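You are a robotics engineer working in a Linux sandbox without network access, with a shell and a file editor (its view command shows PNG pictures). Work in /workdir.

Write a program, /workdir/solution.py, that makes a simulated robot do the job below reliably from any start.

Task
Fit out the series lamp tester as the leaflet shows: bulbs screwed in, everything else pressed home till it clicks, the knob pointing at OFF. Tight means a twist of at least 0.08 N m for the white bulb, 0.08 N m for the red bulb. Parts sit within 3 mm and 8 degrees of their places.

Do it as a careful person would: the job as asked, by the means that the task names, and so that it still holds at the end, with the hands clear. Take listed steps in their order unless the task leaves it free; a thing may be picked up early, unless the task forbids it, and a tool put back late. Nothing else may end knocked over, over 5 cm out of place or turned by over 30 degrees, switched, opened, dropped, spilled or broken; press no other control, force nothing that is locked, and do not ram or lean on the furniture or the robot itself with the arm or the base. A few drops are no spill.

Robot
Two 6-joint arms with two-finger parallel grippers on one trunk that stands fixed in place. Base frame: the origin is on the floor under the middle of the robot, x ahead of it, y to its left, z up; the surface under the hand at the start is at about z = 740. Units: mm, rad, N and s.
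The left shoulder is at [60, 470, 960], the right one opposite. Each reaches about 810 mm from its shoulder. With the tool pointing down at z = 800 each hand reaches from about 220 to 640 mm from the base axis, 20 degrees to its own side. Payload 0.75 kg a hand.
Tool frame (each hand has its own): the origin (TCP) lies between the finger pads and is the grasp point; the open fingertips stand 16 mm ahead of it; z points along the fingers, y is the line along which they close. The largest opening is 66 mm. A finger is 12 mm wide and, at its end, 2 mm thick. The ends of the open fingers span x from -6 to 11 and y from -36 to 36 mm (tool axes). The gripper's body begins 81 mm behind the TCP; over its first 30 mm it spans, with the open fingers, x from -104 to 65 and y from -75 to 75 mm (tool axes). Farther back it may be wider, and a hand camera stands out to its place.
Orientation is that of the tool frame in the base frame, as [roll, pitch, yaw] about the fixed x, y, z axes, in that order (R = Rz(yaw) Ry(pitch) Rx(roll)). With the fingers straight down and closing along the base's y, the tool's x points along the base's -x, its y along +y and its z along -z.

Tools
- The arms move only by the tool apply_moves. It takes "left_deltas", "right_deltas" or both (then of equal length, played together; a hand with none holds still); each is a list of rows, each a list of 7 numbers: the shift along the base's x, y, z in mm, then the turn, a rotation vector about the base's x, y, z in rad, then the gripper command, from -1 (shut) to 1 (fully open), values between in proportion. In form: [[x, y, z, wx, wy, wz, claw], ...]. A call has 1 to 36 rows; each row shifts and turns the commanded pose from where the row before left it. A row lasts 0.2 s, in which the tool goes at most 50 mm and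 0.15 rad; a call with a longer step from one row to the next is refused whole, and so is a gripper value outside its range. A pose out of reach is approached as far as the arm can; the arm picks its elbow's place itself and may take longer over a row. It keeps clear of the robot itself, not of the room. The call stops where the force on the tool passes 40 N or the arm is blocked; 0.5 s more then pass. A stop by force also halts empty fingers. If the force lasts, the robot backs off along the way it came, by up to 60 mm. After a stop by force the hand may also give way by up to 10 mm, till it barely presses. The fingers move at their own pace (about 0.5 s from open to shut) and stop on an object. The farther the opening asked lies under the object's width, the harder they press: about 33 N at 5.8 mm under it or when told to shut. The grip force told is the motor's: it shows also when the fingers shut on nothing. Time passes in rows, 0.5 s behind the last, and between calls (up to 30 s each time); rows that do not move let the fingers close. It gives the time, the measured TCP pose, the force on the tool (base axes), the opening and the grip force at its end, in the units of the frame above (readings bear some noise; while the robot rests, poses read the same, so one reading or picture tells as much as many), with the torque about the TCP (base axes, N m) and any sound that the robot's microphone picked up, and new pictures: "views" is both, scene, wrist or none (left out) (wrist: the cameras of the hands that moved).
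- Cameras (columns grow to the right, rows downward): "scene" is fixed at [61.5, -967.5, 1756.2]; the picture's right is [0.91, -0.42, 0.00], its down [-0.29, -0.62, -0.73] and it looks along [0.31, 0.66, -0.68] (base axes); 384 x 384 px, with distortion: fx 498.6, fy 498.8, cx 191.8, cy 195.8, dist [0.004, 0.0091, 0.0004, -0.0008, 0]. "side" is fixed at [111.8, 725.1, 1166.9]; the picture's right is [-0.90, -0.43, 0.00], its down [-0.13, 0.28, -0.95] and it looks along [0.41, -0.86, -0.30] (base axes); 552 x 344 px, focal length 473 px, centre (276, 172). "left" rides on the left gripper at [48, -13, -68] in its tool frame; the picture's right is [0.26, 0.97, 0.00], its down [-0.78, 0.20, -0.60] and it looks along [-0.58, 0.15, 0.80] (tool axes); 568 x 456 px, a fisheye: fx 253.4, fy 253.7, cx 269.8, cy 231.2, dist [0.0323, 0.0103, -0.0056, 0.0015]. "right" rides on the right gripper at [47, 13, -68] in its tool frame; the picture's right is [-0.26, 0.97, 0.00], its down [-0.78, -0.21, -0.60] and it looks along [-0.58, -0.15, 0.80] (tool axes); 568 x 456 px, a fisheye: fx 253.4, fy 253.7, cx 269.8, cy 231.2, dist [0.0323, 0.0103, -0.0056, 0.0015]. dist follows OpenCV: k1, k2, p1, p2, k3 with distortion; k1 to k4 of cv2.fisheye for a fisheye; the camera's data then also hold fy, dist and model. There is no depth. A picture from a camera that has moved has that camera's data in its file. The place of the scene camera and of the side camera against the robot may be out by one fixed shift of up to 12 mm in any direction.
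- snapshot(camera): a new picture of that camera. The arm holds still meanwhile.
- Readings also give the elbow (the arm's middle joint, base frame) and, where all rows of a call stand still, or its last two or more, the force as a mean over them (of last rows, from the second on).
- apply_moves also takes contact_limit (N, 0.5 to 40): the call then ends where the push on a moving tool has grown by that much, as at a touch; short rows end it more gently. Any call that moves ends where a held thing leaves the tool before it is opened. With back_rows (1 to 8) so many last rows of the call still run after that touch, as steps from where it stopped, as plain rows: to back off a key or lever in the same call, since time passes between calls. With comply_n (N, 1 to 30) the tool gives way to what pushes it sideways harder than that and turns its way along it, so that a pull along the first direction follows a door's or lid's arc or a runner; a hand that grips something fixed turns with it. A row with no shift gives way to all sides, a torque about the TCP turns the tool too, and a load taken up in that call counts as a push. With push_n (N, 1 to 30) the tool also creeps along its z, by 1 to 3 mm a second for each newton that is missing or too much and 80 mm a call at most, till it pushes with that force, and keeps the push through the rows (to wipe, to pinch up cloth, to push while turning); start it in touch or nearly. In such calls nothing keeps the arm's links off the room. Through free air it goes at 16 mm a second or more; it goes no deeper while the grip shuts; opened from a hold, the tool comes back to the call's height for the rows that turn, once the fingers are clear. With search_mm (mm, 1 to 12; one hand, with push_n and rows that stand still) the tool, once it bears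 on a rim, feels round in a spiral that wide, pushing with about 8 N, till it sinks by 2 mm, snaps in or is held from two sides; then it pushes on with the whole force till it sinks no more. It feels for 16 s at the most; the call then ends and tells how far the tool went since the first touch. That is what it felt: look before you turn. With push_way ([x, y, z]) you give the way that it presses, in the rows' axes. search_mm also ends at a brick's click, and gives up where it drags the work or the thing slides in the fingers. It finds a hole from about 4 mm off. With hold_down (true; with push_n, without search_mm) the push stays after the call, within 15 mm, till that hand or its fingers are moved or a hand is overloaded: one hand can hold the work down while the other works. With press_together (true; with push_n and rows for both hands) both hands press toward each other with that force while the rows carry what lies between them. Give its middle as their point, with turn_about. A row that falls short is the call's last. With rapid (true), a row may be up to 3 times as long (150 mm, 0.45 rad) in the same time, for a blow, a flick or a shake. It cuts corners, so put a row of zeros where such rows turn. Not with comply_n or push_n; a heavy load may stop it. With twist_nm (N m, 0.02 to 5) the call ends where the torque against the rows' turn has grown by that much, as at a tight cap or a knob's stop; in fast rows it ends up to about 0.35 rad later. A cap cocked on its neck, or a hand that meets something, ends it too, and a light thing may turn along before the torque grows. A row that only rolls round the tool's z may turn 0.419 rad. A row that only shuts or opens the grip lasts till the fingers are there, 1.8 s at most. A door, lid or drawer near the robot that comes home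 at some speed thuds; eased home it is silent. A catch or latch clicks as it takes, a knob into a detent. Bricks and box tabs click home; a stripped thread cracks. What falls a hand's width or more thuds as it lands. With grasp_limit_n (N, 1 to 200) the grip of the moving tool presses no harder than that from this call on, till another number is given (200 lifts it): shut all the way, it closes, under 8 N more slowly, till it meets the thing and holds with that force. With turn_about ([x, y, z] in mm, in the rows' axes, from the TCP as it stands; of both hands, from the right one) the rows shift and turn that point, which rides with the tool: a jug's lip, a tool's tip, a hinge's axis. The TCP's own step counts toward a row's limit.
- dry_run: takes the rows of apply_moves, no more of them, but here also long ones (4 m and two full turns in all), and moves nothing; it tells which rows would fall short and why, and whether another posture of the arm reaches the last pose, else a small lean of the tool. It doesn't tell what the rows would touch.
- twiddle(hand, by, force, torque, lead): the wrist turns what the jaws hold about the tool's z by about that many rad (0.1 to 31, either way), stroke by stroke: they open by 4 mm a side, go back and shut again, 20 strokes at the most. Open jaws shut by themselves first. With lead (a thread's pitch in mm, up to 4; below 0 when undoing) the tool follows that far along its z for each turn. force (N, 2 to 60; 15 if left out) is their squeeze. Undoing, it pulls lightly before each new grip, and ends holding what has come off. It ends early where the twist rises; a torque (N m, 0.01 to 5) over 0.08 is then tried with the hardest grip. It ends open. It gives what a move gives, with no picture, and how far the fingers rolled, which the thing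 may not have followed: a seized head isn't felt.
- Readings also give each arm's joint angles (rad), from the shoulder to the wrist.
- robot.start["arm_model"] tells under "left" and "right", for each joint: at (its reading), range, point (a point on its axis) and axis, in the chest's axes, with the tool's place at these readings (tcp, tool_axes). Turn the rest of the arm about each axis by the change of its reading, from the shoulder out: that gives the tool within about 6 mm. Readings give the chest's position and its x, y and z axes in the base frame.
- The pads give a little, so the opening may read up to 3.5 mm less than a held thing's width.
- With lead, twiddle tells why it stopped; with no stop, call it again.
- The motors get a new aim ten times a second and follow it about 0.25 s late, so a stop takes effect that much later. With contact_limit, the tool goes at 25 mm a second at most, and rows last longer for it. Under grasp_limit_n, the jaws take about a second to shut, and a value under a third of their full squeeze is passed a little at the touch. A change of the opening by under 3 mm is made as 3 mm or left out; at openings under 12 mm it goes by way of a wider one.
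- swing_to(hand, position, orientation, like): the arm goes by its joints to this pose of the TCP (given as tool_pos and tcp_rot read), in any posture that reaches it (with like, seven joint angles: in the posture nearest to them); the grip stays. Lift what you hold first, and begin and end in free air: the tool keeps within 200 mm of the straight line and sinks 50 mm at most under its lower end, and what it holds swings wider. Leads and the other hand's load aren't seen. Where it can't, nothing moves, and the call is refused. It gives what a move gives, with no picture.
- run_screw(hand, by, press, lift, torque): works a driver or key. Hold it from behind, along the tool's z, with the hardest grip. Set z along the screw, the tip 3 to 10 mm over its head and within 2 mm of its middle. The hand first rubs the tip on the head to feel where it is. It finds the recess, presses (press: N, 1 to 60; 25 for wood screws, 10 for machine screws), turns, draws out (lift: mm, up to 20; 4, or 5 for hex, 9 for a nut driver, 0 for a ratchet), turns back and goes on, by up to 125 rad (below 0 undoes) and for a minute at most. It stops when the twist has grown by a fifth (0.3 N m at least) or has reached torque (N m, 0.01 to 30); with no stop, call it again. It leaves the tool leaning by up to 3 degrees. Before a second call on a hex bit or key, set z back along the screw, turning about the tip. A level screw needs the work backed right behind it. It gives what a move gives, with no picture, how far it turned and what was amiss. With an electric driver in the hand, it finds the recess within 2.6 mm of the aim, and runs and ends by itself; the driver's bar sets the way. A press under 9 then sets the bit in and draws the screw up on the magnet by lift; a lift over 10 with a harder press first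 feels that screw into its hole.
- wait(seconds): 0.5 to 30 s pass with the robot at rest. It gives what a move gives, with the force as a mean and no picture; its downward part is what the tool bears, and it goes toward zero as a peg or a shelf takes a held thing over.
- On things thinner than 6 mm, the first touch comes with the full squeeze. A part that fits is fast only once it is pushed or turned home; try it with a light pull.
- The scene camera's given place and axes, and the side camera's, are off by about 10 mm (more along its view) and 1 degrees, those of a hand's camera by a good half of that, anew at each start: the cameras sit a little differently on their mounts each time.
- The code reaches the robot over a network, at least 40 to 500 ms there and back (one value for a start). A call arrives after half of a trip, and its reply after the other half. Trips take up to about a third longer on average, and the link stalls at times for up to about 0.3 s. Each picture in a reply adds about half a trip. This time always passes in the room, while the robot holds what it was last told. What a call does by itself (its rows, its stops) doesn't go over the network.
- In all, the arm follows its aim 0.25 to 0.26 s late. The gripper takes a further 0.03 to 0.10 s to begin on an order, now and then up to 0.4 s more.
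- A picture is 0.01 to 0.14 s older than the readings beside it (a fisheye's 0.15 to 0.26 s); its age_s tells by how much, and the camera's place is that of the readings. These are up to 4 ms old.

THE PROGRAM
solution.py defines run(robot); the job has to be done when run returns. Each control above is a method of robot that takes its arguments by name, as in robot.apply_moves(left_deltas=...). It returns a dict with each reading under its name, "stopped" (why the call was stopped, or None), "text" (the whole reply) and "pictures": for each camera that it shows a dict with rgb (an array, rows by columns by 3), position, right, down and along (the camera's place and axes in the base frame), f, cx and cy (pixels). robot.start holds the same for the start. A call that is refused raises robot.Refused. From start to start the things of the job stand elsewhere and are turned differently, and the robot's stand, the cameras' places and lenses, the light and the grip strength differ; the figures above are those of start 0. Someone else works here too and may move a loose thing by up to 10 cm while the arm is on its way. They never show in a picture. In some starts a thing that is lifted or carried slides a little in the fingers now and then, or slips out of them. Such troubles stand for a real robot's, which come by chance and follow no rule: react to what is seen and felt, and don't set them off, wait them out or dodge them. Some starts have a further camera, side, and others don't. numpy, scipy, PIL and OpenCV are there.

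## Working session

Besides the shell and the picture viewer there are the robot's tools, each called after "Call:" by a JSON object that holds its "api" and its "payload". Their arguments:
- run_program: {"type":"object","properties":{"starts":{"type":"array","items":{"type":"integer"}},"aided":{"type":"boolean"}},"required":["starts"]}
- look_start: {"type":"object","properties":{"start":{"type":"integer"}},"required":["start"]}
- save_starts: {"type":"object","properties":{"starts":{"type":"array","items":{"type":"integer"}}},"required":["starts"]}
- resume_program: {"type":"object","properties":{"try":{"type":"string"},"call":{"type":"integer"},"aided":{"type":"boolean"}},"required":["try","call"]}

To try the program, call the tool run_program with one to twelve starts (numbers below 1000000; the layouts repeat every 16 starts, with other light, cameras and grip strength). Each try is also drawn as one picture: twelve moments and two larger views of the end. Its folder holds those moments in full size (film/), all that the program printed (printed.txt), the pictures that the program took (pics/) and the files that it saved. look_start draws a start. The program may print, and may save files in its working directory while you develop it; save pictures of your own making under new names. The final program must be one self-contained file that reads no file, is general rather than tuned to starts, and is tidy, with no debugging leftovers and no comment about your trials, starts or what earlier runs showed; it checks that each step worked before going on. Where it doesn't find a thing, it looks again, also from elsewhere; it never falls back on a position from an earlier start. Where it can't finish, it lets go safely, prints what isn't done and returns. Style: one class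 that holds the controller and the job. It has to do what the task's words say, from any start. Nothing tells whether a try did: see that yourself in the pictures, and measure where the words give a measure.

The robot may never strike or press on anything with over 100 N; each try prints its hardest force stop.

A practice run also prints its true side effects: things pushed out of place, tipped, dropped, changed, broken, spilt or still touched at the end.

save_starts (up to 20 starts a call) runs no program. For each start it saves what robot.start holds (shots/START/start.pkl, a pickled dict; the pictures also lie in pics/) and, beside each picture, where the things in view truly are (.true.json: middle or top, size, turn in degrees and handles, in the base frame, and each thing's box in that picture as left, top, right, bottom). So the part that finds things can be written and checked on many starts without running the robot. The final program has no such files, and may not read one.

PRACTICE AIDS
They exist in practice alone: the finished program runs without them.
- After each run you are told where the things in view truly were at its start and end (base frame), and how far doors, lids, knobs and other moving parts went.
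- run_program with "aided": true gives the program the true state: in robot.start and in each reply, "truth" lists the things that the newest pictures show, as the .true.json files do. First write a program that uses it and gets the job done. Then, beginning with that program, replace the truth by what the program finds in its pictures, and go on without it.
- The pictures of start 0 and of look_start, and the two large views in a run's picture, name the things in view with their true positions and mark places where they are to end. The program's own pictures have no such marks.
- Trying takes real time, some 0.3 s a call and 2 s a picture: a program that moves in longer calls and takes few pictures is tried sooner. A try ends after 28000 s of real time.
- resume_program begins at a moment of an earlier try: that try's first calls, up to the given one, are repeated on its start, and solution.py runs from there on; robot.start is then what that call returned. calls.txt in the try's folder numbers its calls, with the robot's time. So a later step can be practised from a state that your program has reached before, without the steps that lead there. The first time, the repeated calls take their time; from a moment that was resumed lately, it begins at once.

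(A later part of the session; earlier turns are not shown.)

```bash
cd /workdir; cat src/c_shapes.py src/d_world.py src/e_hand.py src/h_space.py
```

```text
# ---------------------------------------------------------------- shapes

def spaced(length, step):
    n = max(1, int(length / step + 0.5))
    return (np.arange(n) + 0.5) / n


class Box:
    """An upright block; `bevel` rounds its edges."""

    def __init__(self, x, y, z0, z1, size_x, size_y, paint, bevel=0.0):
        self.centre = np.array([x, y, (z0 + z1) / 2])
        self.half = np.array([size_x, size_y, z1 - z0]) / 2
        self.paint, self.bevel, self.reach = paint, bevel, np.linalg.norm(self.half)

    def hit(self, eye, rays):
        d = np.where(np.abs(rays) < 1e-9, 1e-9, rays)
        mid, span = (self.centre - eye) / d, self.half / np.abs(d)
        near, far = (mid - span).max(1), (mid + span).min(1)
        ok = (near <= far) & (near > 0)
        if self.bevel:
            p = eye + rays * np.where(ok, (near + far) / 2, 0)[:, None]
            ok &= self.distance(p) < 0.1
        return np.where(ok, near, np.inf), np.full(len(rays), self.paint)

    def outline(self, eye, step):
        points, ways = [], []
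        core = self.half - self.bevel
        e = eye - self.centre
        for a in range(3):
            if core[a] < 0.3:
                continue
            b, c = (a + 1) % 3, (a + 2) % 3
            for sb, sc in ((1, 1), (1, -1), (-1, 1), (-1, -1)):
                if (sb * e[b] > self.half[b]) == (sc * e[c] > self.half[c]):
                    continue
                t = spaced(2 * core[a], step)
                p = np.zeros((len(t), 3))
                p[:, a], p[:, b], p[:, c] = (2 * t - 1) * core[a], sb * core[b], sc * core[c]
                out = unit(np.cross(np.eye(3)[a], p[0] - e))
                out *= np.sign(out[b] * sb + out[c] * sc)
                points.append(self.centre + p + self.bevel * out)
                ways.append(np.tile(np.eye(3)[a], (len(t), 1)))
        return points, ways

    def distance(self, P):
        d = np.abs(P - self.centre) - (self.half - self.bevel)
        return np.linalg.norm(np.maximum(d, 0), axis=-1) + np.minimum(d.max(-1), 0) - self.bevel

    def skin(self, step):
        p = np.stack(combinations(*[np.linspace(-h, h, int(2 * h / step) + 2) for h in self.half]), -1)
        p = p[(np.abs(p) > self.half - 1e-6).any(1)]
        core = np.clip(p, self.bevel - self.half, self.half - self.bevel)
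        return self.centre + core + self.bevel * unit(p - core)


class Round:
    """An upright cylinder or cone; `bore` is (radius, depth, wall's paint, floor's paint)."""

    def __init__(self, x, y, z0, z1, radius, paint, top_radius=None, bore=None):
        self.centre = np.array([x, y, (z0 + z1) / 2])
        self.half, self.paint, self.bore = (z1 - z0) / 2, paint, bore
        self.radii = (radius, radius if top_radius is None else top_radius)
        self.mean, self.slope = np.mean(self.radii), (self.radii[1] - radius) / (z1 - z0)
        self.reach = np.hypot(max(self.radii), self.half)

    def hit(self, eye, rays):
        e, (dx, dy, dz) = eye - self.centre, rays.T
        dz = np.where(np.abs(dz) < 1e-9, 1e-9, dz)
        r = self.mean + self.slope * e[2]
        a = dx * dx + dy * dy - (self.slope * dz) ** 2
        a = np.where(np.abs(a) < 1e-12, 1e-12, a)
        b = e[0] * dx + e[1] * dy - r * self.slope * dz
        disc = b * b - a * (e[0] ** 2 + e[1] ** 2 - r * r)
        side = (-b - np.sqrt(np.maximum(disc, 0))) / a
        t = np.where((disc > 0) & (side > 0) & (np.abs(e[2] + side * dz) <= self.half), side, np.inf)
        up = int(e[2] > 0)
        cap = ((2 * up - 1) * self.half - e[2]) / dz
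        off = np.hypot(e[0] + cap * dx, e[1] + cap * dy)
        on_cap = (off <= self.radii[up]) & (cap > 0) & (abs(e[2]) > self.half)
        t = np.where(on_cap, cap, t)
        paint = np.full(len(rays), self.paint)
        if self.bore and up:
            radius, depth, wall, floor = self.bore
            down = (self.half - depth - e[2]) / dz
            on_floor = np.hypot(e[0] + down * dx, e[1] + down * dy) < radius
            paint = np.where(on_cap & (off < radius), np.where(on_floor, floor, wall), paint)
        return t, paint

    def outline(self, eye, step):
        e = eye - self.centre
        rings = [(self.radii[1], self.half)] + ([(self.radii[0], -self.half)] if self.half > 0.3 else [])
        if self.bore:
            rings += [(self.bore[0], self.half), (self.bore[0], self.half - self.bore[1])]
        points, ways = [], []
        for r, z in rings:
            a = 2 * np.pi * spaced(2 * np.pi * r, step)
            points.append(self.centre + np.c_[r * np.cos(a), r * np.sin(a), np.full(len(a), z)])
            ways.append(np.c_[-np.sin(a), np.cos(a), 0 * a])
        c = (self.mean + self.slope * e[2]) / max(np.hypot(e[0], e[1]), 1e-6)
        if abs(c) < 1 and self.half > 0.9:
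            z = (2 * spaced(2 * self.half, step) - 1) * self.half
            for a in np.arctan2(e[1], e[0]) + np.array([-1, 1]) * np.arccos(c):
                out = np.array([np.cos(a), np.sin(a), 0])
                points.append(self.centre + np.outer(self.mean + self.slope * z, out) + np.outer(z, EZ))
                ways.append(np.tile(unit(EZ + self.slope * out), (len(z), 1)))
        return points, ways

    def distance(self, P):
        p = P - self.centre
        z = np.clip(p[..., 2], -self.half, self.half)
        dr, dz = np.hypot(p[..., 0], p[..., 1]) - self.mean - self.slope * z, np.abs(p[..., 2]) - self.half
        distance = np.hypot(np.maximum(dr, 0), np.maximum(dz, 0)) + np.minimum(np.maximum(dr, dz), 0)
        if self.bore:
            return np.maximum(distance, np.minimum(self.bore[0] - np.hypot(p[..., 0], p[..., 1]), p[..., 2] - self.half + self.bore[1]))
        return distance

    def skin(self, step):
        rings = [(self.mean + self.slope * z, z) for z in np.linspace(-self.half, self.half, int(2 * self.half / step) + 2)]
        for r, z in zip(self.radii, (-self.half, self.half)):
            rings += [(inner, z) for inner in np.arange(r - step, 0, -step)]
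        return self.centre + np.concatenate([circle(r, z, step) for r, z in rings])


class Ball:
    def __init__(self, z, radius, paint):
        self.centre, self.reach, self.paint = np.array([0, 0, z], float), radius, paint

    def hit(self, eye, rays):
        e = self.centre - eye
        b = rays @ e
        disc = b * b - e @ e + self.reach ** 2
        return np.where((disc > 0) & (b > 0), b - np.sqrt(np.abs(disc)), np.inf), np.full(len(rays), self.paint)

    def outline(self, eye, step):
        e = eye - self.centre
        c = min(self.reach / np.linalg.norm(e), 0.99)
        ring, R = circle(self.reach * np.sqrt(1 - c * c), self.reach * c, step), frame(e, EX)
        return [self.centre + ring @ R.T], [unit(np.cross(EZ, ring)) @ R.T]

    def distance(self, P):
        return np.linalg.norm(P - self.centre, axis=-1) - self.reach

    def skin(self, step):
        a = np.pi * spaced(np.pi * self.reach, step)
        return self.centre + np.concatenate([circle(self.reach * np.sin(b), self.reach * np.cos(b), step) for b in a])


def circle(radius, z, step):
    a = 2 * np.pi * spaced(2 * np.pi * radius, min(step, radius))
    return np.c_[radius * np.cos(a), radius * np.sin(a), np.full(len(a), z)]


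class Solid:
    """A rigid thing made of boxes, cylinders and balls."""

    def __init__(self, pieces):
        self.pieces = pieces
        self.centres = np.array([p.centre for p in pieces])
        self.reaches = np.array([p.reach for p in pieces])

    def cast(self, eye, rays):
        """For each ray: the distance to the thing, the piece that it meets and the paint there."""
        e = self.centres - eye
        along = e @ rays.T
        d2, r2 = (e * e).sum(1)[:, None], self.reaches[:, None] ** 2
        close = (d2 - along ** 2 < r2) & ((along > 0) | (d2 < r2))
        depth, piece, paint = np.full(len(rays), np.inf), np.full(len(rays), -1), np.full(len(rays), -1)
        for k in np.flatnonzero(close.any(1)):
            i = np.flatnonzero(close[k])
            t, p = self.pieces[k].hit(eye, rays[i])
            first = t < depth[i]
            i = i[first]
            depth[i], piece[i], paint[i] = t[first], k, p[first]
        return depth, piece, paint

    def outline(self, eye, spacing):
        """Points that may lie on an edge in a picture from `eye`, their tangents and their pieces."""
        points, ways, owners = [], [], []
        for k, piece in enumerate(self.pieces):
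            p, w = piece.outline(eye, spacing * max(np.linalg.norm(piece.centre - eye), 0.6 * piece.reach))
            points += p
            ways += w
            owners += [np.full(len(q), k) for q in p]
        return np.concatenate(points), np.concatenate(ways), np.concatenate(owners)

    def distance(self, P):
        return np.min([p.distance(P) for p in self.pieces], 0)

    def skin(self, step):
        return np.concatenate([p.skin(step) for p in self.pieces])


# ---------------------------------------------------------------- the things of the job

(CREAM, CHINA, STEEL, GREY, BLACK, BAKELITE, SLOT, WOOD, BOARD, TABLE, MAT, RED, ORANGE, SHELL, BRASS, YELLOW,
 GREEN, BLUE) = range(18)
# Per paint: hue (two log ratios), the way in which it varies most, its spread along and across that, its log brightness.
PAINTS = np.array([
    [0.05, -0.18, -0.82, 0.025, 0.018, 4.97, 5.50], [0.03, -0.11, -0.92, 0.039, 0.018, 4.92, 5.56],
    [0.03, -0.09, -0.92, 0.050, 0.019, 4.44, 5.44], [0.08, -0.18, -1.35, 0.038, 0.021, 4.41, 5.02],
    [0.05, -0.14, -1.18, 0.189, 0.067, 3.26, 4.49], [0.045, -0.075, -0.9, 0.040, 0.022, 3.25, 4.9],
    [0.37, -0.36, -1.17, 0.164, 0.087, 2.63, 3.79], [0.32, -0.36, -1.06, 0.072, 0.025, 3.35, 4.67],
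    [0.18, -0.35, -1.10, 0.036, 0.022, 4.19, 5.04], [0.18, -0.23, -1.00, 0.040, 0.019, 3.75, 4.97],
    [-0.17, -0.20, -0.16, 0.022, 0.021, 4.20, 4.80], [1.05, -0.22, -0.11, 0.298, 0.065, 3.91, 4.94],
    [0.55, -1.26, -1.48, 0.319, 0.065, 3.81, 4.92], [0.45, -1.00, -1.44, 0.456, 0.075, 3.47, 4.48],
    [0.30, -0.86, -1.37, 0.112, 0.028, 3.86, 4.84], [0.21, -1.09, -1.53, 0.269, 0.030, 3.76, 5.18],
    [-0.46, -0.50, 0.71, 0.086, 0.032, 3.94, 5.08], [-0.37, 0.29, -0.43, 0.085, 0.024, 3.96, 5.17]], np.float32)
WARMER_IN_SHADE = np.float32(np.isin(np.arange(len(PAINTS)), (BAKELITE, WOOD)) * 0.12)
BOARD_TOP, PLATE = 9.0, 48.8
LAMPS = {"red bulb": (52.0, 40.0), "white bulb": (52.0, 115.0)}
CUPS = {"green capacitor": (-45.0, 20.0, 17.5, GREEN), "blue capacitor": (-45.0, 75.0, 15.0, BLUE),
        "yellow capacitor": (-45.0, 125.0, 12.5, YELLOW)}
JACKS = [(-12.0, -45.0), (-47.0, -45.0), (-82.0, -45.0)]
FUSE_BASES = [(50.0, -45.0), (50.0, -115.0)]
NEON, SHAFT = (4.0, -3.0), (-55.0, -118.0)
BULB_RINGS = [(75.0, 225.0), (75.0, 305.0)]
LINK_HOLDERS = [(-10.0, -225.0), (-55.0, -225.0), (-100.0, -225.0)]
FUSE_HOLDERS = [(70.0, -225.0), (70.0, -300.0)]


def bench():
    """The tester on its job board: origin on the table under its middle, x away from its front."""
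    z = PLATE
    pieces = [Box(0, 0, 0, BOARD_TOP, 250, 720, BOARD), Box(0, 0, BOARD_TOP, z - 0.4, 210, 330, WOOD),
              Box(0, 0, z - 0.4, z, 200, 320, CREAM)]
    for (x, y), ring in zip(LAMPS.values(), (RED, GREY)):
        pieces += [Round(x, y, z, z + 0.1, 33.5, ring), Round(x, y, z, z + 2.5, 28.7, CHINA),
                   Round(x, y, z + 2.5, z + 25, 20.8, CHINA, bore=(12.9, 20, SHELL, SHELL))]
    for x, y, r, paint in CUPS.values():
        pieces += [Round(x, y, z, z + 0.1, r + 7.5, paint),
                   Round(x, y, z, z + 13, r + 2.9, BLACK, bore=(r + 0.6, 12.8, BLACK, paint))]
    for x, y in JACKS:
        for side in (-9.5, 9.5):
            pieces += [Round(x, y + side, z, z + 15, 6.2, RED), Box(x, y + side, z + 15, z + 15.05, 4.3, 4.3, SLOT)]
    for x, y in FUSE_BASES:
        pieces += [Box(x, y, z, z + 15.6, 66, 32, CHINA)]
        pieces += [Box(x + side, y, z + 15.6, z + 15.65, 11, 3.1, SLOT) for side in (-18, 18)]
    pieces += [Round(*NEON, z, z + 2.4, 10.4, GREY), Round(*NEON, z + 2.4, z + 9.5, 4.3, STEEL),
               Round(*SHAFT, z, z + 2.1, 8, BRASS), Round(*SHAFT, z + 2.1, z + 14.4, 2.9, STEEL)]
    z = BOARD_TOP
    pieces += [Round(x, y, z, z + 17, 21.2, WOOD, bore=(15.2, 16.9, WOOD, WOOD)) for x, y in BULB_RINGS]
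    pieces += [Round(x, y, z, z + 3.5, r + 5.5, WOOD, bore=(r + 0.5, 3.4, WOOD, BOARD))
               for x, y, r in ((-75, 215, 12.5), (-20, 265, 15), (-75, 315, 17.5))]
    for x, y in LINK_HOLDERS:
        pieces += [Box(x, y, z, z + 15, 18, 38, WOOD)] + [Box(x, y + side, z + 15, z + 15.05, 5.8, 5.8, SLOT) for side in (-9.5, 9.5)]
    for x, y in FUSE_HOLDERS:
        pieces += [Box(x, y, z, z + 13, 60, 26, WOOD)] + [Box(x + side, y, z + 13, z + 13.05, 12.8, 5.8, SLOT) for side in (-18, 18)]
    pieces += [Round(x, -305, z, z + 8, 2.0, STEEL) for x in (-25, -90)]
    return Solid(pieces)


class Kind:
    """A sort of part. Its own frame has z up as it is fitted, and the origin in the middle of its main piece.

    spins: in how many turns about z it looks the same.  sockets: its fitted poses.  sink: how far it goes into them.
    pinches: (the axis that the jaws close along, the points that they may hold).  stands: what may be up when it is set down.
    twins: turns that lay the main piece on itself but give the part another look.  mark: tells twins apart by brightness,
    as points on an end face that are lighter, points that are darker, and by how much at least.  holders: its places on the board.
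    thread: how far it is screwed down from where it stands in its socket."""

    def __init__(self, name, pieces, spins, sockets, sink, pinches, stands, twins, mark=None, holders=(), thread=0.0):
        self.name, self.solid, self.paint, self.sink, self.mark, self.thread = name, Solid(pieces), pieces[0].paint, sink, mark, thread
        self.spins, self.twins, self.pinches = pose(rot_z(around(spins))), pose(np.array(twins)), pinches
        self.sockets, self.holders = ([at(*place) for place in places] for places in (sockets, holders))
        self.round = not isinstance(pieces[0], Box)
        self.rests = np.array([frame(up, EX).T for up in ([EX, EZ, -EZ] if self.round else [EX, EY, EZ, -EZ])])
        self.skin = self.solid.skin(4.0)
        self.skin = self.skin[self.solid.distance(self.skin) > -0.5]
        self.foot, self.top, self.size = self.skin[:, 2].min(), self.skin[:, 2].max(), np.linalg.norm(self.skin, axis=1).max()
        self.stands = [pose(frame(up, EY).T, -(self.skin @ unit(up)).min() * EZ) for up in stands]
        bulk = [piece for piece in pieces if piece.distance(piece.centre) < -0.7]
        points = [piece.skin(1.5) for piece in bulk]
        paints, points = np.repeat([piece.paint for piece in bulk], list(map(len, points))), np.concatenate(points)
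        chosen = np.random.default_rng(0).permutation(np.flatnonzero(self.solid.distance(points) > -0.3))[:160]
        points, self.dot_paints = points[chosen], paints[chosen]
        self.normals = np.float32(unit(np.stack([self.solid.distance(points + e) - self.solid.distance(points - e) for e in np.eye(3)], 1)))
        self.dots = np.float32(np.c_[points - 0.3 * self.normals, np.ones(len(points))])


def kinds():
    """The parts, in the leaflet's order."""
    def grid(x=(0,), y=(0,), z=(0,)):
        return np.stack(combinations(x, y, z), 1)

    ends = [np.eye(3), rot_x(np.pi)]
    pointer = np.linspace([4, 0, 9.1], [13, 0, 9.1], 8)
    beside = np.concatenate([pointer @ rot_z(a) for a in (-0.9, -0.6, 0.6, 0.9)])
    made = [
        Kind("lens", [Round(0, 0, -6.7, 6.7, 9, ORANGE), Round(0, 0, 6.7, 9.9, 9, ORANGE, 5.5)],
             spins=24, sockets=[(*NEON, PLATE + 9.1)], sink=7.1, pinches=[(EY, grid(z=(0, 3)))], stands=[EZ, EX], twins=ends,
             mark=(circle(7, -6.7, 2), circle(2.5, -6.7, 1), 0.07)),
        Kind("knob", [Round(0, 0, -8.9, 8.9, 16, BAKELITE, 15.4), Box(8.2, 0, 8.9, 9.3, 12.5, 2.8, STEEL)],
             spins=1, sockets=[(*SHAFT, PLATE + 11.2)], sink=12.1, pinches=[(R @ EY, grid(z=(1,))) for R in rot_z(around(24)[:12])],
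             stands=[EZ, EX], twins=[end @ spin for end in ends for spin in rot_z(around(72))], mark=(pointer, beside, 0.15)),
        Kind("link", [Box(0, 0, -11.85, 11.85, 12.7, 32.7, BAKELITE, 2.4)] + [Round(0, y, -25.5, -11.85, 1.4, STEEL) for y in (-9.5, 9.5)],
             spins=2, sockets=[(x, y, PLATE + 27) for x, y in JACKS], sink=14.0,
             pinches=[(EY, grid(x=(-2, 2), z=(-2, 4))), (EX, grid(y=(-7, 0, 7), z=(0, 4)))], stands=[EX, EY, -EZ], twins=ends,
             holders=[(x, y, BOARD_TOP + 27) for x, y in LINK_HOLDERS]),
        Kind("fuse", [Box(0, 0, -11, 11, 55.9, 21.8, CHINA, 2.6)] + [Box(x, 0, -22.8, -11, 9.9, 1.6, BRASS) for x in (-18, 18)],
             spins=2, sockets=[(x, y, PLATE + 26.6) for x, y in FUSE_BASES], sink=12.0,
             pinches=[(EY, grid(x=(-22, -11, 0, 11, 22), z=(0, 5))), (EX, grid(z=(0, 3))), (EZ, grid(y=(-3, 0, 3)))],
             stands=[EX, EY, -EZ], twins=rot_x(around(4)), holders=[(x, y, BOARD_TOP + 24) for x, y in FUSE_HOLDERS])]
    for name, (x, y, r, paint) in CUPS.items():
        made.append(Kind(name, [Round(0, 0, -25.3, 25.3, r, paint), Round(0, 0, 25.3, 25.35, r - 2.8, BAKELITE)],
                         spins=24, sockets=[(x, y, PLATE + 25.5)], sink=12.8, pinches=[(EY, grid(z=(-10, 0, 8, 16)))],
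                         stands=[EZ, EX], twins=ends))
    for (name, place), paint in zip(LAMPS.items(), (RED, CHINA)):
        made.append(Kind(name, [Ball(0, 22.5, paint), Round(0, 0, -26.9, -11.3, 12.8, paint, 18), Round(0, 0, -46.2, -26.9, 12.8, STEEL),
                                Round(0, 0, -51.5, -46.2, 5.7, STEEL, 12.8)],
                         spins=24, sockets=[(*place, PLATE + 67)], sink=9.0, pinches=[(EY, grid())], stands=[(0.978, 0, 0.208)],
                         twins=ends[:1], holders=[(x, y, BOARD_TOP + 51.5) for x, y in BULB_RINGS], thread=10.7))
    return {kind.name: kind for kind in made}


# ---------------------------------------------------------------- the hand

# Cross-sections of a finger in tool axes: z, least x, greatest x, thickness.
FINGER = np.array([[15.8, -2.3, 7.3, 1.6], [6.8, -5.8, 10.2, 2.4], [-3.2, -9.1, 11.0, 8.4], [-15.2, -13.4, 13.6, 12.1],
                   [-27.2, -17.7, 16.2, 16.0], [-36.2, -20.8, 17.1, 20.4], [-41.2, -22.7, 21.8, 20.2],
                   [-46.2, -24.4, 26.4, 19.1], [-51.2, -26.3, 26.7, 19.7], [-56.2, -26.7, 24.5, 19.6],
                   [-71.2, -23.6, 20.1, 19.3], [-82.0, -23.6, 20.1, 19.3]])
TIP, PADS = np.array([2.5, 0.0, 15.8]), np.array([2.5, 0.0, 8.0])
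FINGER_LEAN = 0.099


def finger_corners(gap, side):
    z, x0, x1, thick = FINGER.T
    inner = gap / 2 + 0.14 + FINGER_LEAN * (TIP[2] - z)
    return np.stack([np.c_[x, side * y, z] for x, y in ((x0, inner), (x1, inner), (x1, inner + thick), (x0, inner + thick))], 1)


def finger_mask(lens, mount, gap):
    """The pixels that the fingers cover."""
    mask = np.zeros((lens.height, lens.width), np.uint8)
    for side in (-1, 1):
        C = finger_corners(gap, side)
        C = np.concatenate([np.linspace(a, b, 3, endpoint=False) for a, b in zip(C, C[1:])] + [C[-1:]])
        rings = np.concatenate([np.linspace(C[:, k], C[:, (k + 1) % 4], 4, endpoint=False, axis=1) for k in range(4)], 1)
        U = np.round(lens.project(apply(inv(mount), rings)) * 16).astype(np.int32)
        V = np.roll(U, 1, 1)
        for quad in np.stack([U[:-1], V[:-1], V[1:], U[1:]], 2).reshape(-1, 4, 2):
            cv2.fillConvexPoly(mask, quad, 1, 8, 4)
    return mask


def finger_edges(gap):
    """Points along the edges of the fingers' front parts, with their tangents."""
    points, ways = [], []
    t = spaced(6, 1)[:, None, None]
    for side in (-1, 1):
        C = finger_corners(gap, side)
        runs = [(C[:9, 0], C[1:10, 0]), (C[:7, 1], C[1:8, 1]), (C[:7, 2], C[1:8, 2]), (C[0], np.roll(C[0], 1, 0))]
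        for a, b in runs:
            points.append((a + (b - a) * t).reshape(-1, 3))
            ways.append((b - a + 0 * t).reshape(-1, 3))
    return np.concatenate(points), unit(np.concatenate(ways))


def finger_points(gap):
    points = []
    for side in (-1, 1):
        C = finger_corners(gap, side).reshape(len(FINGER), -1)
        for z in np.r_[TIP[2]:-10:-3.2, -13:-82:-7.5]:
            ring = np.array([np.interp(-z, -FINGER[:, 0], c) for c in C.T]).reshape(4, 3)
            for a, b in zip(ring, np.roll(ring, 1, 0)):
                points.append(np.linspace(a, b, int(np.linalg.norm(b - a) / (4.5 if z > -10 else 9)) + 1, endpoint=False))
    return np.concatenate(points)


def body_points(side):
    """Points on the gripper's rail, its two cameras and the wrist."""
    body = Solid([Box(-7.5, 0, -100, -70, 65, 150, BLACK), Box(52, -14 * side, -92, -64, 28, 28, BLACK),
                  Box(-82, 0, -132, -92, 44, 46, BLACK), Box(-10, 0, -210, -100, 80, 70, BLACK)])
    points = np.concatenate([piece.skin(step) for piece, step in zip(body.pieces, (15, 14, 16, 28))])
    return points[body.distance(points) > -1]


class Space:
    """The distance to the nearest thing, up to FAR, on a grid over the table."""

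    CELL, FAR, CORNER, SHAPE = 2.0, 24.0, np.array([-340.0, -560.0, 0.0]), np.array([320, 560, 82])

    def __init__(self, grid=None):
        heights = np.minimum(np.arange(self.SHAPE[2]) * self.CELL, self.FAR)
        self.grid = np.broadcast_to((4 * heights).astype(np.int8), self.SHAPE).copy() if grid is None else grid.copy()

    @classmethod
    def patches(cls, solid, T):
        """The distances round each piece of a thing, with their places in the grid."""
        patches = []
        for piece in solid.pieces:
            skin = apply(T, piece.skin(max(piece.reach / 3, 2.0)))
            low, high = (np.clip((corner - cls.CORNER) / cls.CELL, 0, cls.SHAPE).astype(int)
                         for corner in (skin.min(0) - cls.FAR, skin.max(0) + cls.FAR + 2 * cls.CELL))
            values = np.zeros(high - low, np.int8)
            cells = (np.indices((1, *values.shape[1:])).reshape(3, -1).T + low) * cls.CELL + cls.CORNER
            for i, layer in enumerate(values):
                distance = piece.distance(apply(inv(T), cells + i * cls.CELL * EX))
                layer.flat = np.round(4 * distance.clip(-cls.FAR, cls.FAR))
            patches.append((tuple(map(slice, low, high)), values))
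        return patches

    def add(self, patches):
        for place, values in patches:
            np.minimum(self.grid[place], values, out=self.grid[place])
        return self

    def distance(self, P):
        cells = (P - self.CORNER.astype(P.dtype)) / P.dtype.type(self.CELL)
        x, y = (np.clip(cells[..., k] + 0.5, 0, self.SHAPE[k] - 1).astype(np.int32) for k in (0, 1))
        z = np.clip(cells[..., 2], 0, self.SHAPE[2] - 1.001)
        index, share = (x * self.SHAPE[1] + y) * self.SHAPE[2] + z.astype(np.int32), z % 1
        return np.minimum((self.grid.take(index) * (1 - share) + self.grid.take(index + 1) * share) / 4, P[..., 2])

    def clearance(self, poses, points, needs=0.0):
        """For each pose: by how much the points clear everything, beyond what each needs."""
        chunks = np.array_split(poses.astype(np.float32), len(poses) * len(points) // 100000 + 1)
        return np.concatenate([(self.distance(apply(T, points.astype(np.float32))) - needs).min(1) for T in chunks])


class Heaps:
    """Whatever else stands or lies on the table. Views from above leave its height open, so there are two coarse
    grids of distances: to all that it may fill, and to a mound on its footprint."""

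    CELL, CORNER, SHAPE = 7.0, np.array([-280.0, -644.0, 3.5]), np.array([100, 185, 44])
    X, Y = np.indices(SHAPE[:2]) * CELL + CORNER[:2, None, None]
    LEVELS = CORNER[2] + np.arange(SHAPE[2]) * CELL

    def __init__(self, heights, slopes=(3.5, 1.3)):
        inward = self.CELL * ndimage.distance_transform_edt(heights > 0)
        self.most, self.least = (self.field(self.LEVELS < np.minimum(heights, 5 + slope * inward)[..., None]) for slope in slopes)

    @classmethod
    def unseen(cls):
        """A cautious guess, for the time before the table has been looked over."""
        return cls(np.maximum(np.clip(1.5 * (cls.X - 110), 0, 280), np.clip(2 * (np.abs(cls.Y) - 340), 0, 150)) + 50 * (cls.X > -270), (9, 9))

    @classmethod
    def carved(cls, clues):
        """All that no view shows the bare table or the bench behind."""
        standing, heights = floor_height(cls.X, cls.Y) < PLATE, np.zeros_like(cls.X)
        for z in cls.LEVELS[cls.LEVELS > BOARD_TOP]:
            P = np.c_[cls.X[standing], cls.Y[standing], np.full(standing.sum(), z)]
            plain, other = np.zeros((2, len(P)))
            for clue in clues if len(P) else []:
                uv = clue.view.project(P) / 2
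                shown = sample(clue.plain, uv) * (clue.shows(P, 12) & (sample(np.uint8(clue.blind), uv) == 0))
                plain, other = plain + (shown > 0.5), other + (shown < -0.5)
            standing[standing] = (other > 2.5 * plain) | (plain == 0) & (heights[standing] > 0)
            heights[standing] = z + 1
        return cls(ndimage.grey_closing(ndimage.grey_opening(heights, 3), 7))

    def field(self, filled):
        filled[-1, -1, 0] = True
        outside, inside = (np.float32(ndimage.distance_transform_edt(cells)) for cells in (~filled, filled))
        return self.CELL * np.where(filled, 0.5 - inside, outside - 0.5)

    def clearance(self, poses, points):
        """For each pose: the points' least distances from the heaps at their largest and at their smallest."""
        found = []
        for T in np.array_split(np.float32(poses), len(poses) * len(points) // 100000 + 1):
            cells = ((apply(T, np.float32(points)) - self.CORNER) / self.CELL + 0.5).astype(int)
            cells = np.ravel_multi_index(np.moveaxis(cells, -1, 0), self.SHAPE, mode="clip")
            found.append([grid.ravel()[cells].min(1) for grid in (self.most, self.least)])
        return np.concatenate(found, 1)
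```

```bash
cd /workdir; cat src/m_job.py src/n_know.py
```

```text
# ---------------------------------------------------------------- the controller and the job

TABLE_HEIGHT = 740.0
STIFFNESS = np.array([67.0, 236.0, 242.0, 90.0, 94.0, 40.0])
PLATFORM = Solid([Box(115, 0, TABLE_HEIGHT, 835, 200, 1400, BLACK)])
EFFORT = np.array([1.0, 1.0, 1.0, 0.5, 0.5, 0.4])


class Trouble(Exception):
    """A step did not work out."""


def pointing(azimuth, lean, roll=0.0):
    """The tool's axes when it leans from straight down toward an azimuth; with no roll its camera hangs below."""
    return rot_z(azimuth) @ rot_y(np.pi - lean) @ rot_z(roll)


class Job:
    def __init__(self, robot):
        self.robot, self.now = robot, robot.start
        self.left, self.right = self.arms = [Arm(name, robot.start) for name in ("left", "right")]
        self.bench, self.kinds = bench(), kinds()
        self.fixed = self.space = Space()
        self.heaps = Heaps(np.zeros_like(Heaps.X))
        self.grips = {name: Grips(kind) for name, kind in self.kinds.items()}
        self.parts, self.active, self.sounds, self.surveys = [], None, "", 0

    # ------------------------------------------------------------ moving

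    def reading(self, arm):
        return arm.chain.inverse(read_pose(self.now, arm.name))

    def posture(self, arm):
        return arm.true_posture(self.reading(arm))

    def tool(self, arm):
        return arm.tool(self.posture(arm))

    def gap(self, arm):
        return self.now[arm.name + "_finger_gap"]

    def send(self, arm, aims, still=0, **options):
        """Take the arm's aim through these poses of the base frame; tells why the call stopped, if it did."""
        steps = []
        for T in aims:
            step = difference(T, arm.aim)
            n = int(max(np.linalg.norm(step[:3]) / 48, np.linalg.norm(step[3:]) / 0.145)) + 1
            steps += [step / n] * n
            arm.aim = T
        rows = [[*map(float, step), arm.opening / 33 - 1] for step in steps + [np.zeros(6)] * still]
        for k in range(0, len(rows), 36):
            self.now = self.robot.apply_moves(**{arm.name + "_deltas": rows[k:k + 36]}, **options)
            self.sounds += str(self.now.get("heard", ""))
            if self.now["stopped"]:
                arm.aim, arm.way = read_pose(self.now, arm.name), np.zeros(6)
                break
        if arm.load and self.gap(arm) < arm.width / 2:
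            part, arm.load = arm.load, None
            x, y = apply(self.tool(arm), arm.hold[:3, 3])[:2]
            part.put(at(x, y, floor_height(x, y) - part.kind.foot))
            raise Trouble("it slipped out of the fingers")
        return self.now["stopped"]

    def brace(self, arm):
        """Reckon the aim from where the arm has come to rest in free air."""
        q = self.reading(arm)
        arm.aim = arm.chain.forward(q + arm.chain.lag(q, arm.way))
        return q

    def follow(self, arm, postures, **options):
        """Go through true postures in free air, leading each joint by what its friction and sag hold it back."""
        if arm.margin(postures[-1]) < -0.12:
            raise Trouble("out of reach")
        last, aims = self.brace(arm), []
        for q in arm.read_posture(np.array(postures)):
            moving = np.abs(q - last) > 0.0012
            arm.way, last = np.where(moving, np.sign(q - last), arm.way), np.where(moving, q, last)
            aims.append(arm.chain.forward(last + arm.chain.lag(last, arm.way)))
        return self.send(arm, aims, **options)

    def bear(self, arm, tools, point, forces, extra=None, **options):
        """Go through poses of the tool, with the soft joints aimed so far on that a point of it presses straight down."""
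        aims = []
        for k, (tool, force) in enumerate(zip(tools, forces)):
            q = arm.posture(tool)
            levers = (apply(tool, point) - apply(arm.tool(q + 1e-4 * np.eye(6)), point))[:, 2] * 10
            arm.way = np.array([0, np.sign(force), 0, 0, 0, 0])
            q = arm.read_posture(q) + (0 if extra is None else extra[k])
            aims.append(arm.chain.forward(q + arm.chain.lag(q, arm.way) + force * levers / STIFFNESS))
        return self.send(arm, aims, **options)

    def route(self, arm, goal, points):
        """Postures from here to the goal, raised at the shoulder as far as it takes to stay clear."""
        start, best = self.posture(arm), (-np.inf, None)
        for lift in (0.0, 0.06, 0.12, 0.2, 0.3, 0.45, 0.6):
            up = np.array([0, -lift, 0, 0, 0, 0])
            corners = [start, start + up, goal + up, goal] if lift else [start, goal]
            path = np.concatenate([self.stride(arm, a, b) for a, b in zip(corners, corners[1:])])
            fine = np.linspace(np.r_[[start], path[:-1]], path, 4, axis=1).reshape(-1, 6)
            clear = self.clearance(arm.tool(fine), points)
            away = np.minimum(*(np.abs(fine - end) @ EFFORT for end in (start, goal)))
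            spare = (clear - np.minimum(min(clear[0], clear[-1]) - 2 + 60 * away, 20)).min()
            if spare >= 0:
                return path
            best = max(best, (spare, path), key=lambda entry: entry[0])
        if best[0] < -10:
            raise Trouble("no free way")
        return best[1]

    @staticmethod
    def stride(arm, a, b):
        T = arm.chain.forward(np.linspace(a, b, 9))
        steps = np.array([difference(B, A) for A, B in zip(T, T[1:])])
        n = 8 * max(np.linalg.norm(steps[:, :3], axis=1).max() / 38, np.linalg.norm(steps[:, 3:], axis=1).max() / 0.13)
        return np.linspace(a, b, int(max(n, np.abs(b - a).max() / 0.2)) + 2)[1:]

    def outline(self, arm):
        """Points on the hand and on what it holds."""
        load = apply(arm.hold, arm.load.kind.skin[::3]) if arm.load else np.zeros((0, 3))
        return np.r_[finger_points(self.gap(arm))[::2], arm.body, load]

    def clearance(self, tools, points):
        return np.minimum(self.space.clearance(tools, points), self.heaps.clearance(tools, points[::2]).mean(0))

    def refresh(self, without=None):
        """Bring the map of what is in the way up to date."""
        self.space = Space(self.fixed.grid)
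        for part in self.parts:
            if part is not without:
                part.patches = part.patches or Space.patches(*part.thing)
                self.space.add(part.patches)

    def slide(self, arm, goal, step=15.0, **options):
        """Take the tool along a straight line."""
        start = self.tool(arm)
        change = difference(goal, start)
        n = int(max(np.linalg.norm(change[:3]) / step, np.linalg.norm(change[3:]) / 0.1)) + 1
        return self.follow(arm, [arm.posture(nudged(start, change * (k + 1) / n)) for k in range(n)], **options)

    def miss(self, arm, goal, point):
        """How far a point of the tool is from where the goal has it, and the angle between the two poses."""
        tool = self.tool(arm)
        return apply(tool, point) - apply(goal, point), np.linalg.norm(difference(tool, goal)[3:])

    def settle(self, arm, goal, point, within, tries=4):
        """Correct the tool until a point of it is within so many mm (across, and in height) of where the goal has it."""
        for _ in range(tries):
            off, angle = self.miss(arm, goal, point)
            if np.hypot(*off[:2]) < within[0] and abs(off[2]) < within[1] and angle < 0.025:
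                return True
            self.slide(arm, goal, still=2)
        return False

    def travel(self, arm, goal):
        if self.active is not arm and self.active is not None:
            self.park(self.active)
        self.active = arm
        if self.follow(arm, self.route(arm, goal, self.outline(arm)), still=3):
            raise Trouble("the arm was stopped on its way: " + self.now["stopped"])

    def park(self, arm):
        self.active = arm
        self.travel(arm, np.array([0.0, -0.35, 1.55, 0.0, 1.5, 0.0]))
        self.active = None

    def open_to(self, arm, opening):
        arm.opening = float(np.clip(opening, 0, 66))
        self.send(arm, [], still=2)

    def squeeze(self, arm, force=200):
        arm.opening = 0.0
        self.send(arm, [], still=2 if force > 40 else 6, grasp_limit_n=force)

    # ------------------------------------------------------------ looking

    def picture(self, arm):
        """A new picture of the resting hand's camera, and the joint readings that go with it."""
        picture = self.robot.snapshot(camera=arm.name)["pictures"][arm.name]
        return picture["rgb"], arm.chain.inverse(camera_pose(picture) @ inv(arm.given_mount))

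    def scenery(self, without=None):
        return [(self.bench, np.eye(4))] + [part.thing for part in self.parts if part is not without]

    def snap(self, arm):
        """Take a picture, place its camera by the bench and learn from that."""
        rgb, reading = self.picture(arm)
        camera, doubt = arm.expect(reading)
        view = View(rgb, arm.lens, camera, arm.fingers(self.gap(arm)), arm.gain)
        if arm.load:
            arm.load.put(camera @ inv(arm.mount) @ arm.hold)
        spread = np.sqrt(np.diag(doubt))
        information, view.found = locate_camera(view, self.scenery(), 1.0 + spread[:3].max(), 0.003 + spread[3:].max())
        if view.found > 0.15:
            arm.learn(reading, view.camera, information)
            arm.gain = white_balance(view, self.scenery(), arm.casts)
        view.camera = arm.camera(reading, arm.state)[0]
        return view

    def viewpoints(self, arm, target, distance):
        """Postures from which the camera sees the target beside the fingers, and the camera's directions from it."""
        azimuth, lean, roll = combinations(around(12), np.radians([8, 22, 36, 50, 64]), around(12))
        R = pointing(azimuth, lean, roll)
        ways = -R @ unit([-0.33, 0.1 * arm.side, 1.0])
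        T = pose(R, target + distance * ways - R @ arm.mount[:3, 3])
        q = arm.posture(T)
        ok = np.flatnonzero((arm.margin(q) > 0.1) & (ways[:, 2] > 0.45))
        ok = ok[self.clearance(T[ok], self.outline(arm)) > 20]
        sight = target + ways[ok, None] * np.arange(40, distance, 8.0)[:, None]
        ok, sight = ok[self.space.distance(sight).min(1) > 6], sight[self.space.distance(sight).min(1) > 6]
        hidden = np.clip(-self.heaps.clearance(pose(p=sight.reshape(-1, 3)), np.zeros((1, 3)))[0].reshape(sight.shape[:2]).min(1) / 20, 0, 1)
        return q[ok], ways[ok], hidden

    def look(self, arm, target, distance, others=(), apart=0.7):
        """A picture of the target, from as far `apart` from the `others` as is handy; None where it is out of sight."""
        q, ways, hidden = self.viewpoints(arm, target, distance)
        if not len(q):
            return None
        cost = 0.12 * np.abs(q - self.posture(arm)) @ EFFORT + 0.3 * (1 - ways[:, 2]) + hidden
        for view in others:
            cost += np.maximum(apart - np.arccos(np.clip(ways @ unit(view.eye - target), -1, 1)), 0)
        self.travel(arm, q[cost.argmin()])
        return self.snap(arm)

    def look_round(self, arm, target, distance, count, apart=0.7):
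        views = []
        for _ in range(count):
            views += filter(None, [self.look(arm, np.array(target, float), distance, views, apart)])
        return views

    # ------------------------------------------------------------ getting to know the place

    def find_mount(self, arm):
        """Place the hand's camera by the fingers that it sees."""
        for lean, height in ((65, 390), (80, 430), (50, 390)):
            self.travel(arm, arm.chain.inverse(pose(pointing(0, np.radians(lean)), [540, 400 * arm.side, TABLE_HEIGHT + height])))
            shots = []
            for opening in (12, 36, 66):
                self.open_to(arm, opening)
                shots.append((self.picture(arm)[0], self.gap(arm)))
            mount, found = locate_mount(arm.lens, arm.mount, shots)
            if found > 0.3:
                arm.mount, arm.masks = mount, {}
                return
        raise Trouble("the fingers were not made out")

    def find_bench(self, arm):
        """Find the tester from above and tie the arm to it."""
        for x, y in ((440, 80), (440, -20), (400, 220), (480, 120)):
            reach = pose(pointing(-0.5 * arm.side, 0.35, -0.5 * arm.side), [x, y * arm.side, TABLE_HEIGHT + 270])
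            self.travel(arm, arm.chain.inverse(reach))
            rgb, reading = self.picture(arm)
            view = View(rgb, arm.lens, arm.chain.forward(reading) @ arm.mount, arm.fingers(self.gap(arm)), arm.gain)
            match, where = plan_view(view, self.bench, TABLE_HEIGHT)
            if match > 0.2:
                view.camera = inv(where) @ view.camera
                locate_camera(view, self.scenery(), 15, 0.05)
                arm.gain = white_balance(view, self.scenery(), [])
                information, found = locate_camera(view, self.scenery(), 5, 0.02)
                if found > 0.25:
                    arm.anchor(inv(where))
                    arm.learn(reading, view.camera, information)
                    return
        raise Trouble("the tester was not found")

    def calibrate(self, arm):
        """Look at the tester with the wrist turned in many ways."""
        seen = [self.posture(arm)]
        for k in range(6):
            q = self.viewpoints(arm, np.array([-20, 40 * arm.side, PLATE]), (250, 210)[k % 2])[0]
            if len(q):
                novelty = np.linalg.norm((q[:, None] - np.array(seen)) * [3, 2, 2, 1, 1.5, 0.5], axis=-1).min(1)
                seen.append(q[(np.minimum(novelty, 1.0 + 0.2 * k) - 0.15 * np.abs(q - seen[-1]) @ EFFORT).argmax()])
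                self.travel(arm, seen[-1])
                self.snap(arm)

    def get_ready(self):
        """Tie both arms to the bench."""
        self.park(self.right)
        for arm in self.arms:
            self.space, self.heaps = Space(), Heaps(np.zeros_like(Heaps.X))
            self.find_mount(arm)
            self.find_bench(arm)
            if arm is self.left:
                self.fixed.add(Space.patches(self.bench, np.eye(4)) + Space.patches(PLATFORM, arm.frames(arm.state)[0]))
            self.space, self.heaps = self.fixed, Heaps.unseen()
            self.calibrate(arm)
            if arm is self.left:
                self.park(arm)

    # ------------------------------------------------------------ finding the parts

    def nearer_arms(self, point):
        return sorted(self.arms, key=lambda arm: np.linalg.norm(apply(arm.frames(arm.state)[0], arm.chain.shoulder) - point))

    def clues(self, view, without=None):
        clues = Clues(view, self.bench)
        for part in self.parts:
            if part is not without:
                clues.explain(part)
        return clues

    def add_missing(self, clues, area):
        known = [part.kind for part in self.parts]
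        wanted = [kind for kind in self.kinds.values() for _ in kind.sockets[known.count(kind):]]
        self.parts += find_parts(clues, wanted, area, self.scenery(), self.fixed)
        self.refresh()

    def survey(self):
        """Look over the whole table, each time from other places, for the loose parts and for what else is in the way."""
        views, stray = [], 45 * min(self.surveys, 1) * rot_z(2.4 * self.surveys) @ EX
        for arm in sorted(self.arms, key=lambda arm: arm is not self.active):
            for x, y, count in ((-20, 60, 1 + (self.surveys > 0)), (-185, 100, 2), (-130, 320, 2), (90, 300, 2)):
                views += self.look_round(arm, stray + (x, y * arm.side, 20), 290, count)
        self.surveys += 1
        self.parts = [part for part in self.parts if part.socket is not None]
        clues = [self.clues(view) for view in views]
        self.add_missing(clues, ((-300, 260), (-520, 520)))
        self.heaps = Heaps.carved(clues)

    def search(self, place):
        """Look about a place for the parts that are missing."""
        self.refresh()
        views = self.look_round(self.nearer_arms(place)[0], place, 290, 3)
        self.add_missing([self.clues(view) for view in views], [(middle - 150, middle + 150) for middle in place[:2]])

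    def inspect(self, part):
        """Look at a loose part from close by; tells whether it is there, and the sort of part that it was taken for."""
        self.refresh()
        arm, views, clues = self.nearer_arms(part.middle)[0], [], []
        rivals = [kind for kind in self.kinds.values() if kind.paint == part.kind.paint and self.open_sockets(kind)]
        for least in (np.inf, 0.28, 0.18, 0.08):
            view = self.look(arm, part.middle, 170, views, 1.0) or self.look(arm, part.middle, 240, views, 1.0)
            if view is None:
                break
            views.append(view)
            clues.append(self.clues(view, part))
            if len(views) > 1:
                sightings = [(*size_up(clues, kind, part.middle, self.scenery(part), self.fixed), kind) for kind in rivals]
                T, sure, kind = max(sightings, key=lambda entry: entry[1])
                log(self, "inspected", [(k.name, round(s, 2)) for _, s, k in sightings], wrong(self, kind, T))  #DBG
                if sure > least:
                    same, part.kind = kind is part.kind, kind
                    part.put(T)
                    return same
        self.parts.remove(part)
        return False

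    def open_sockets(self, kind):
        return [socket for socket in kind.sockets if not any(part.socket is socket for part in self.parts)]

    def choose(self, kind, socket):
        """The handiest loose part for a socket, freshly seen."""
        for _ in range(5):
            loose = [part for part in self.parts if part.kind is kind and part.socket is None]
            if not loose:
                self.survey()
                continue
            standing = [part for part in loose if np.linalg.norm(part.middle - socket[:3, 3]) < 20]
            part = (standing + loose)[0] if standing or len(loose) == 1 else min(loose, key=lambda part: self.plan(part, socket)[0])
            if self.inspect(part):
                return part
            self.search(part.middle)
        raise Trouble("it was not found")
```

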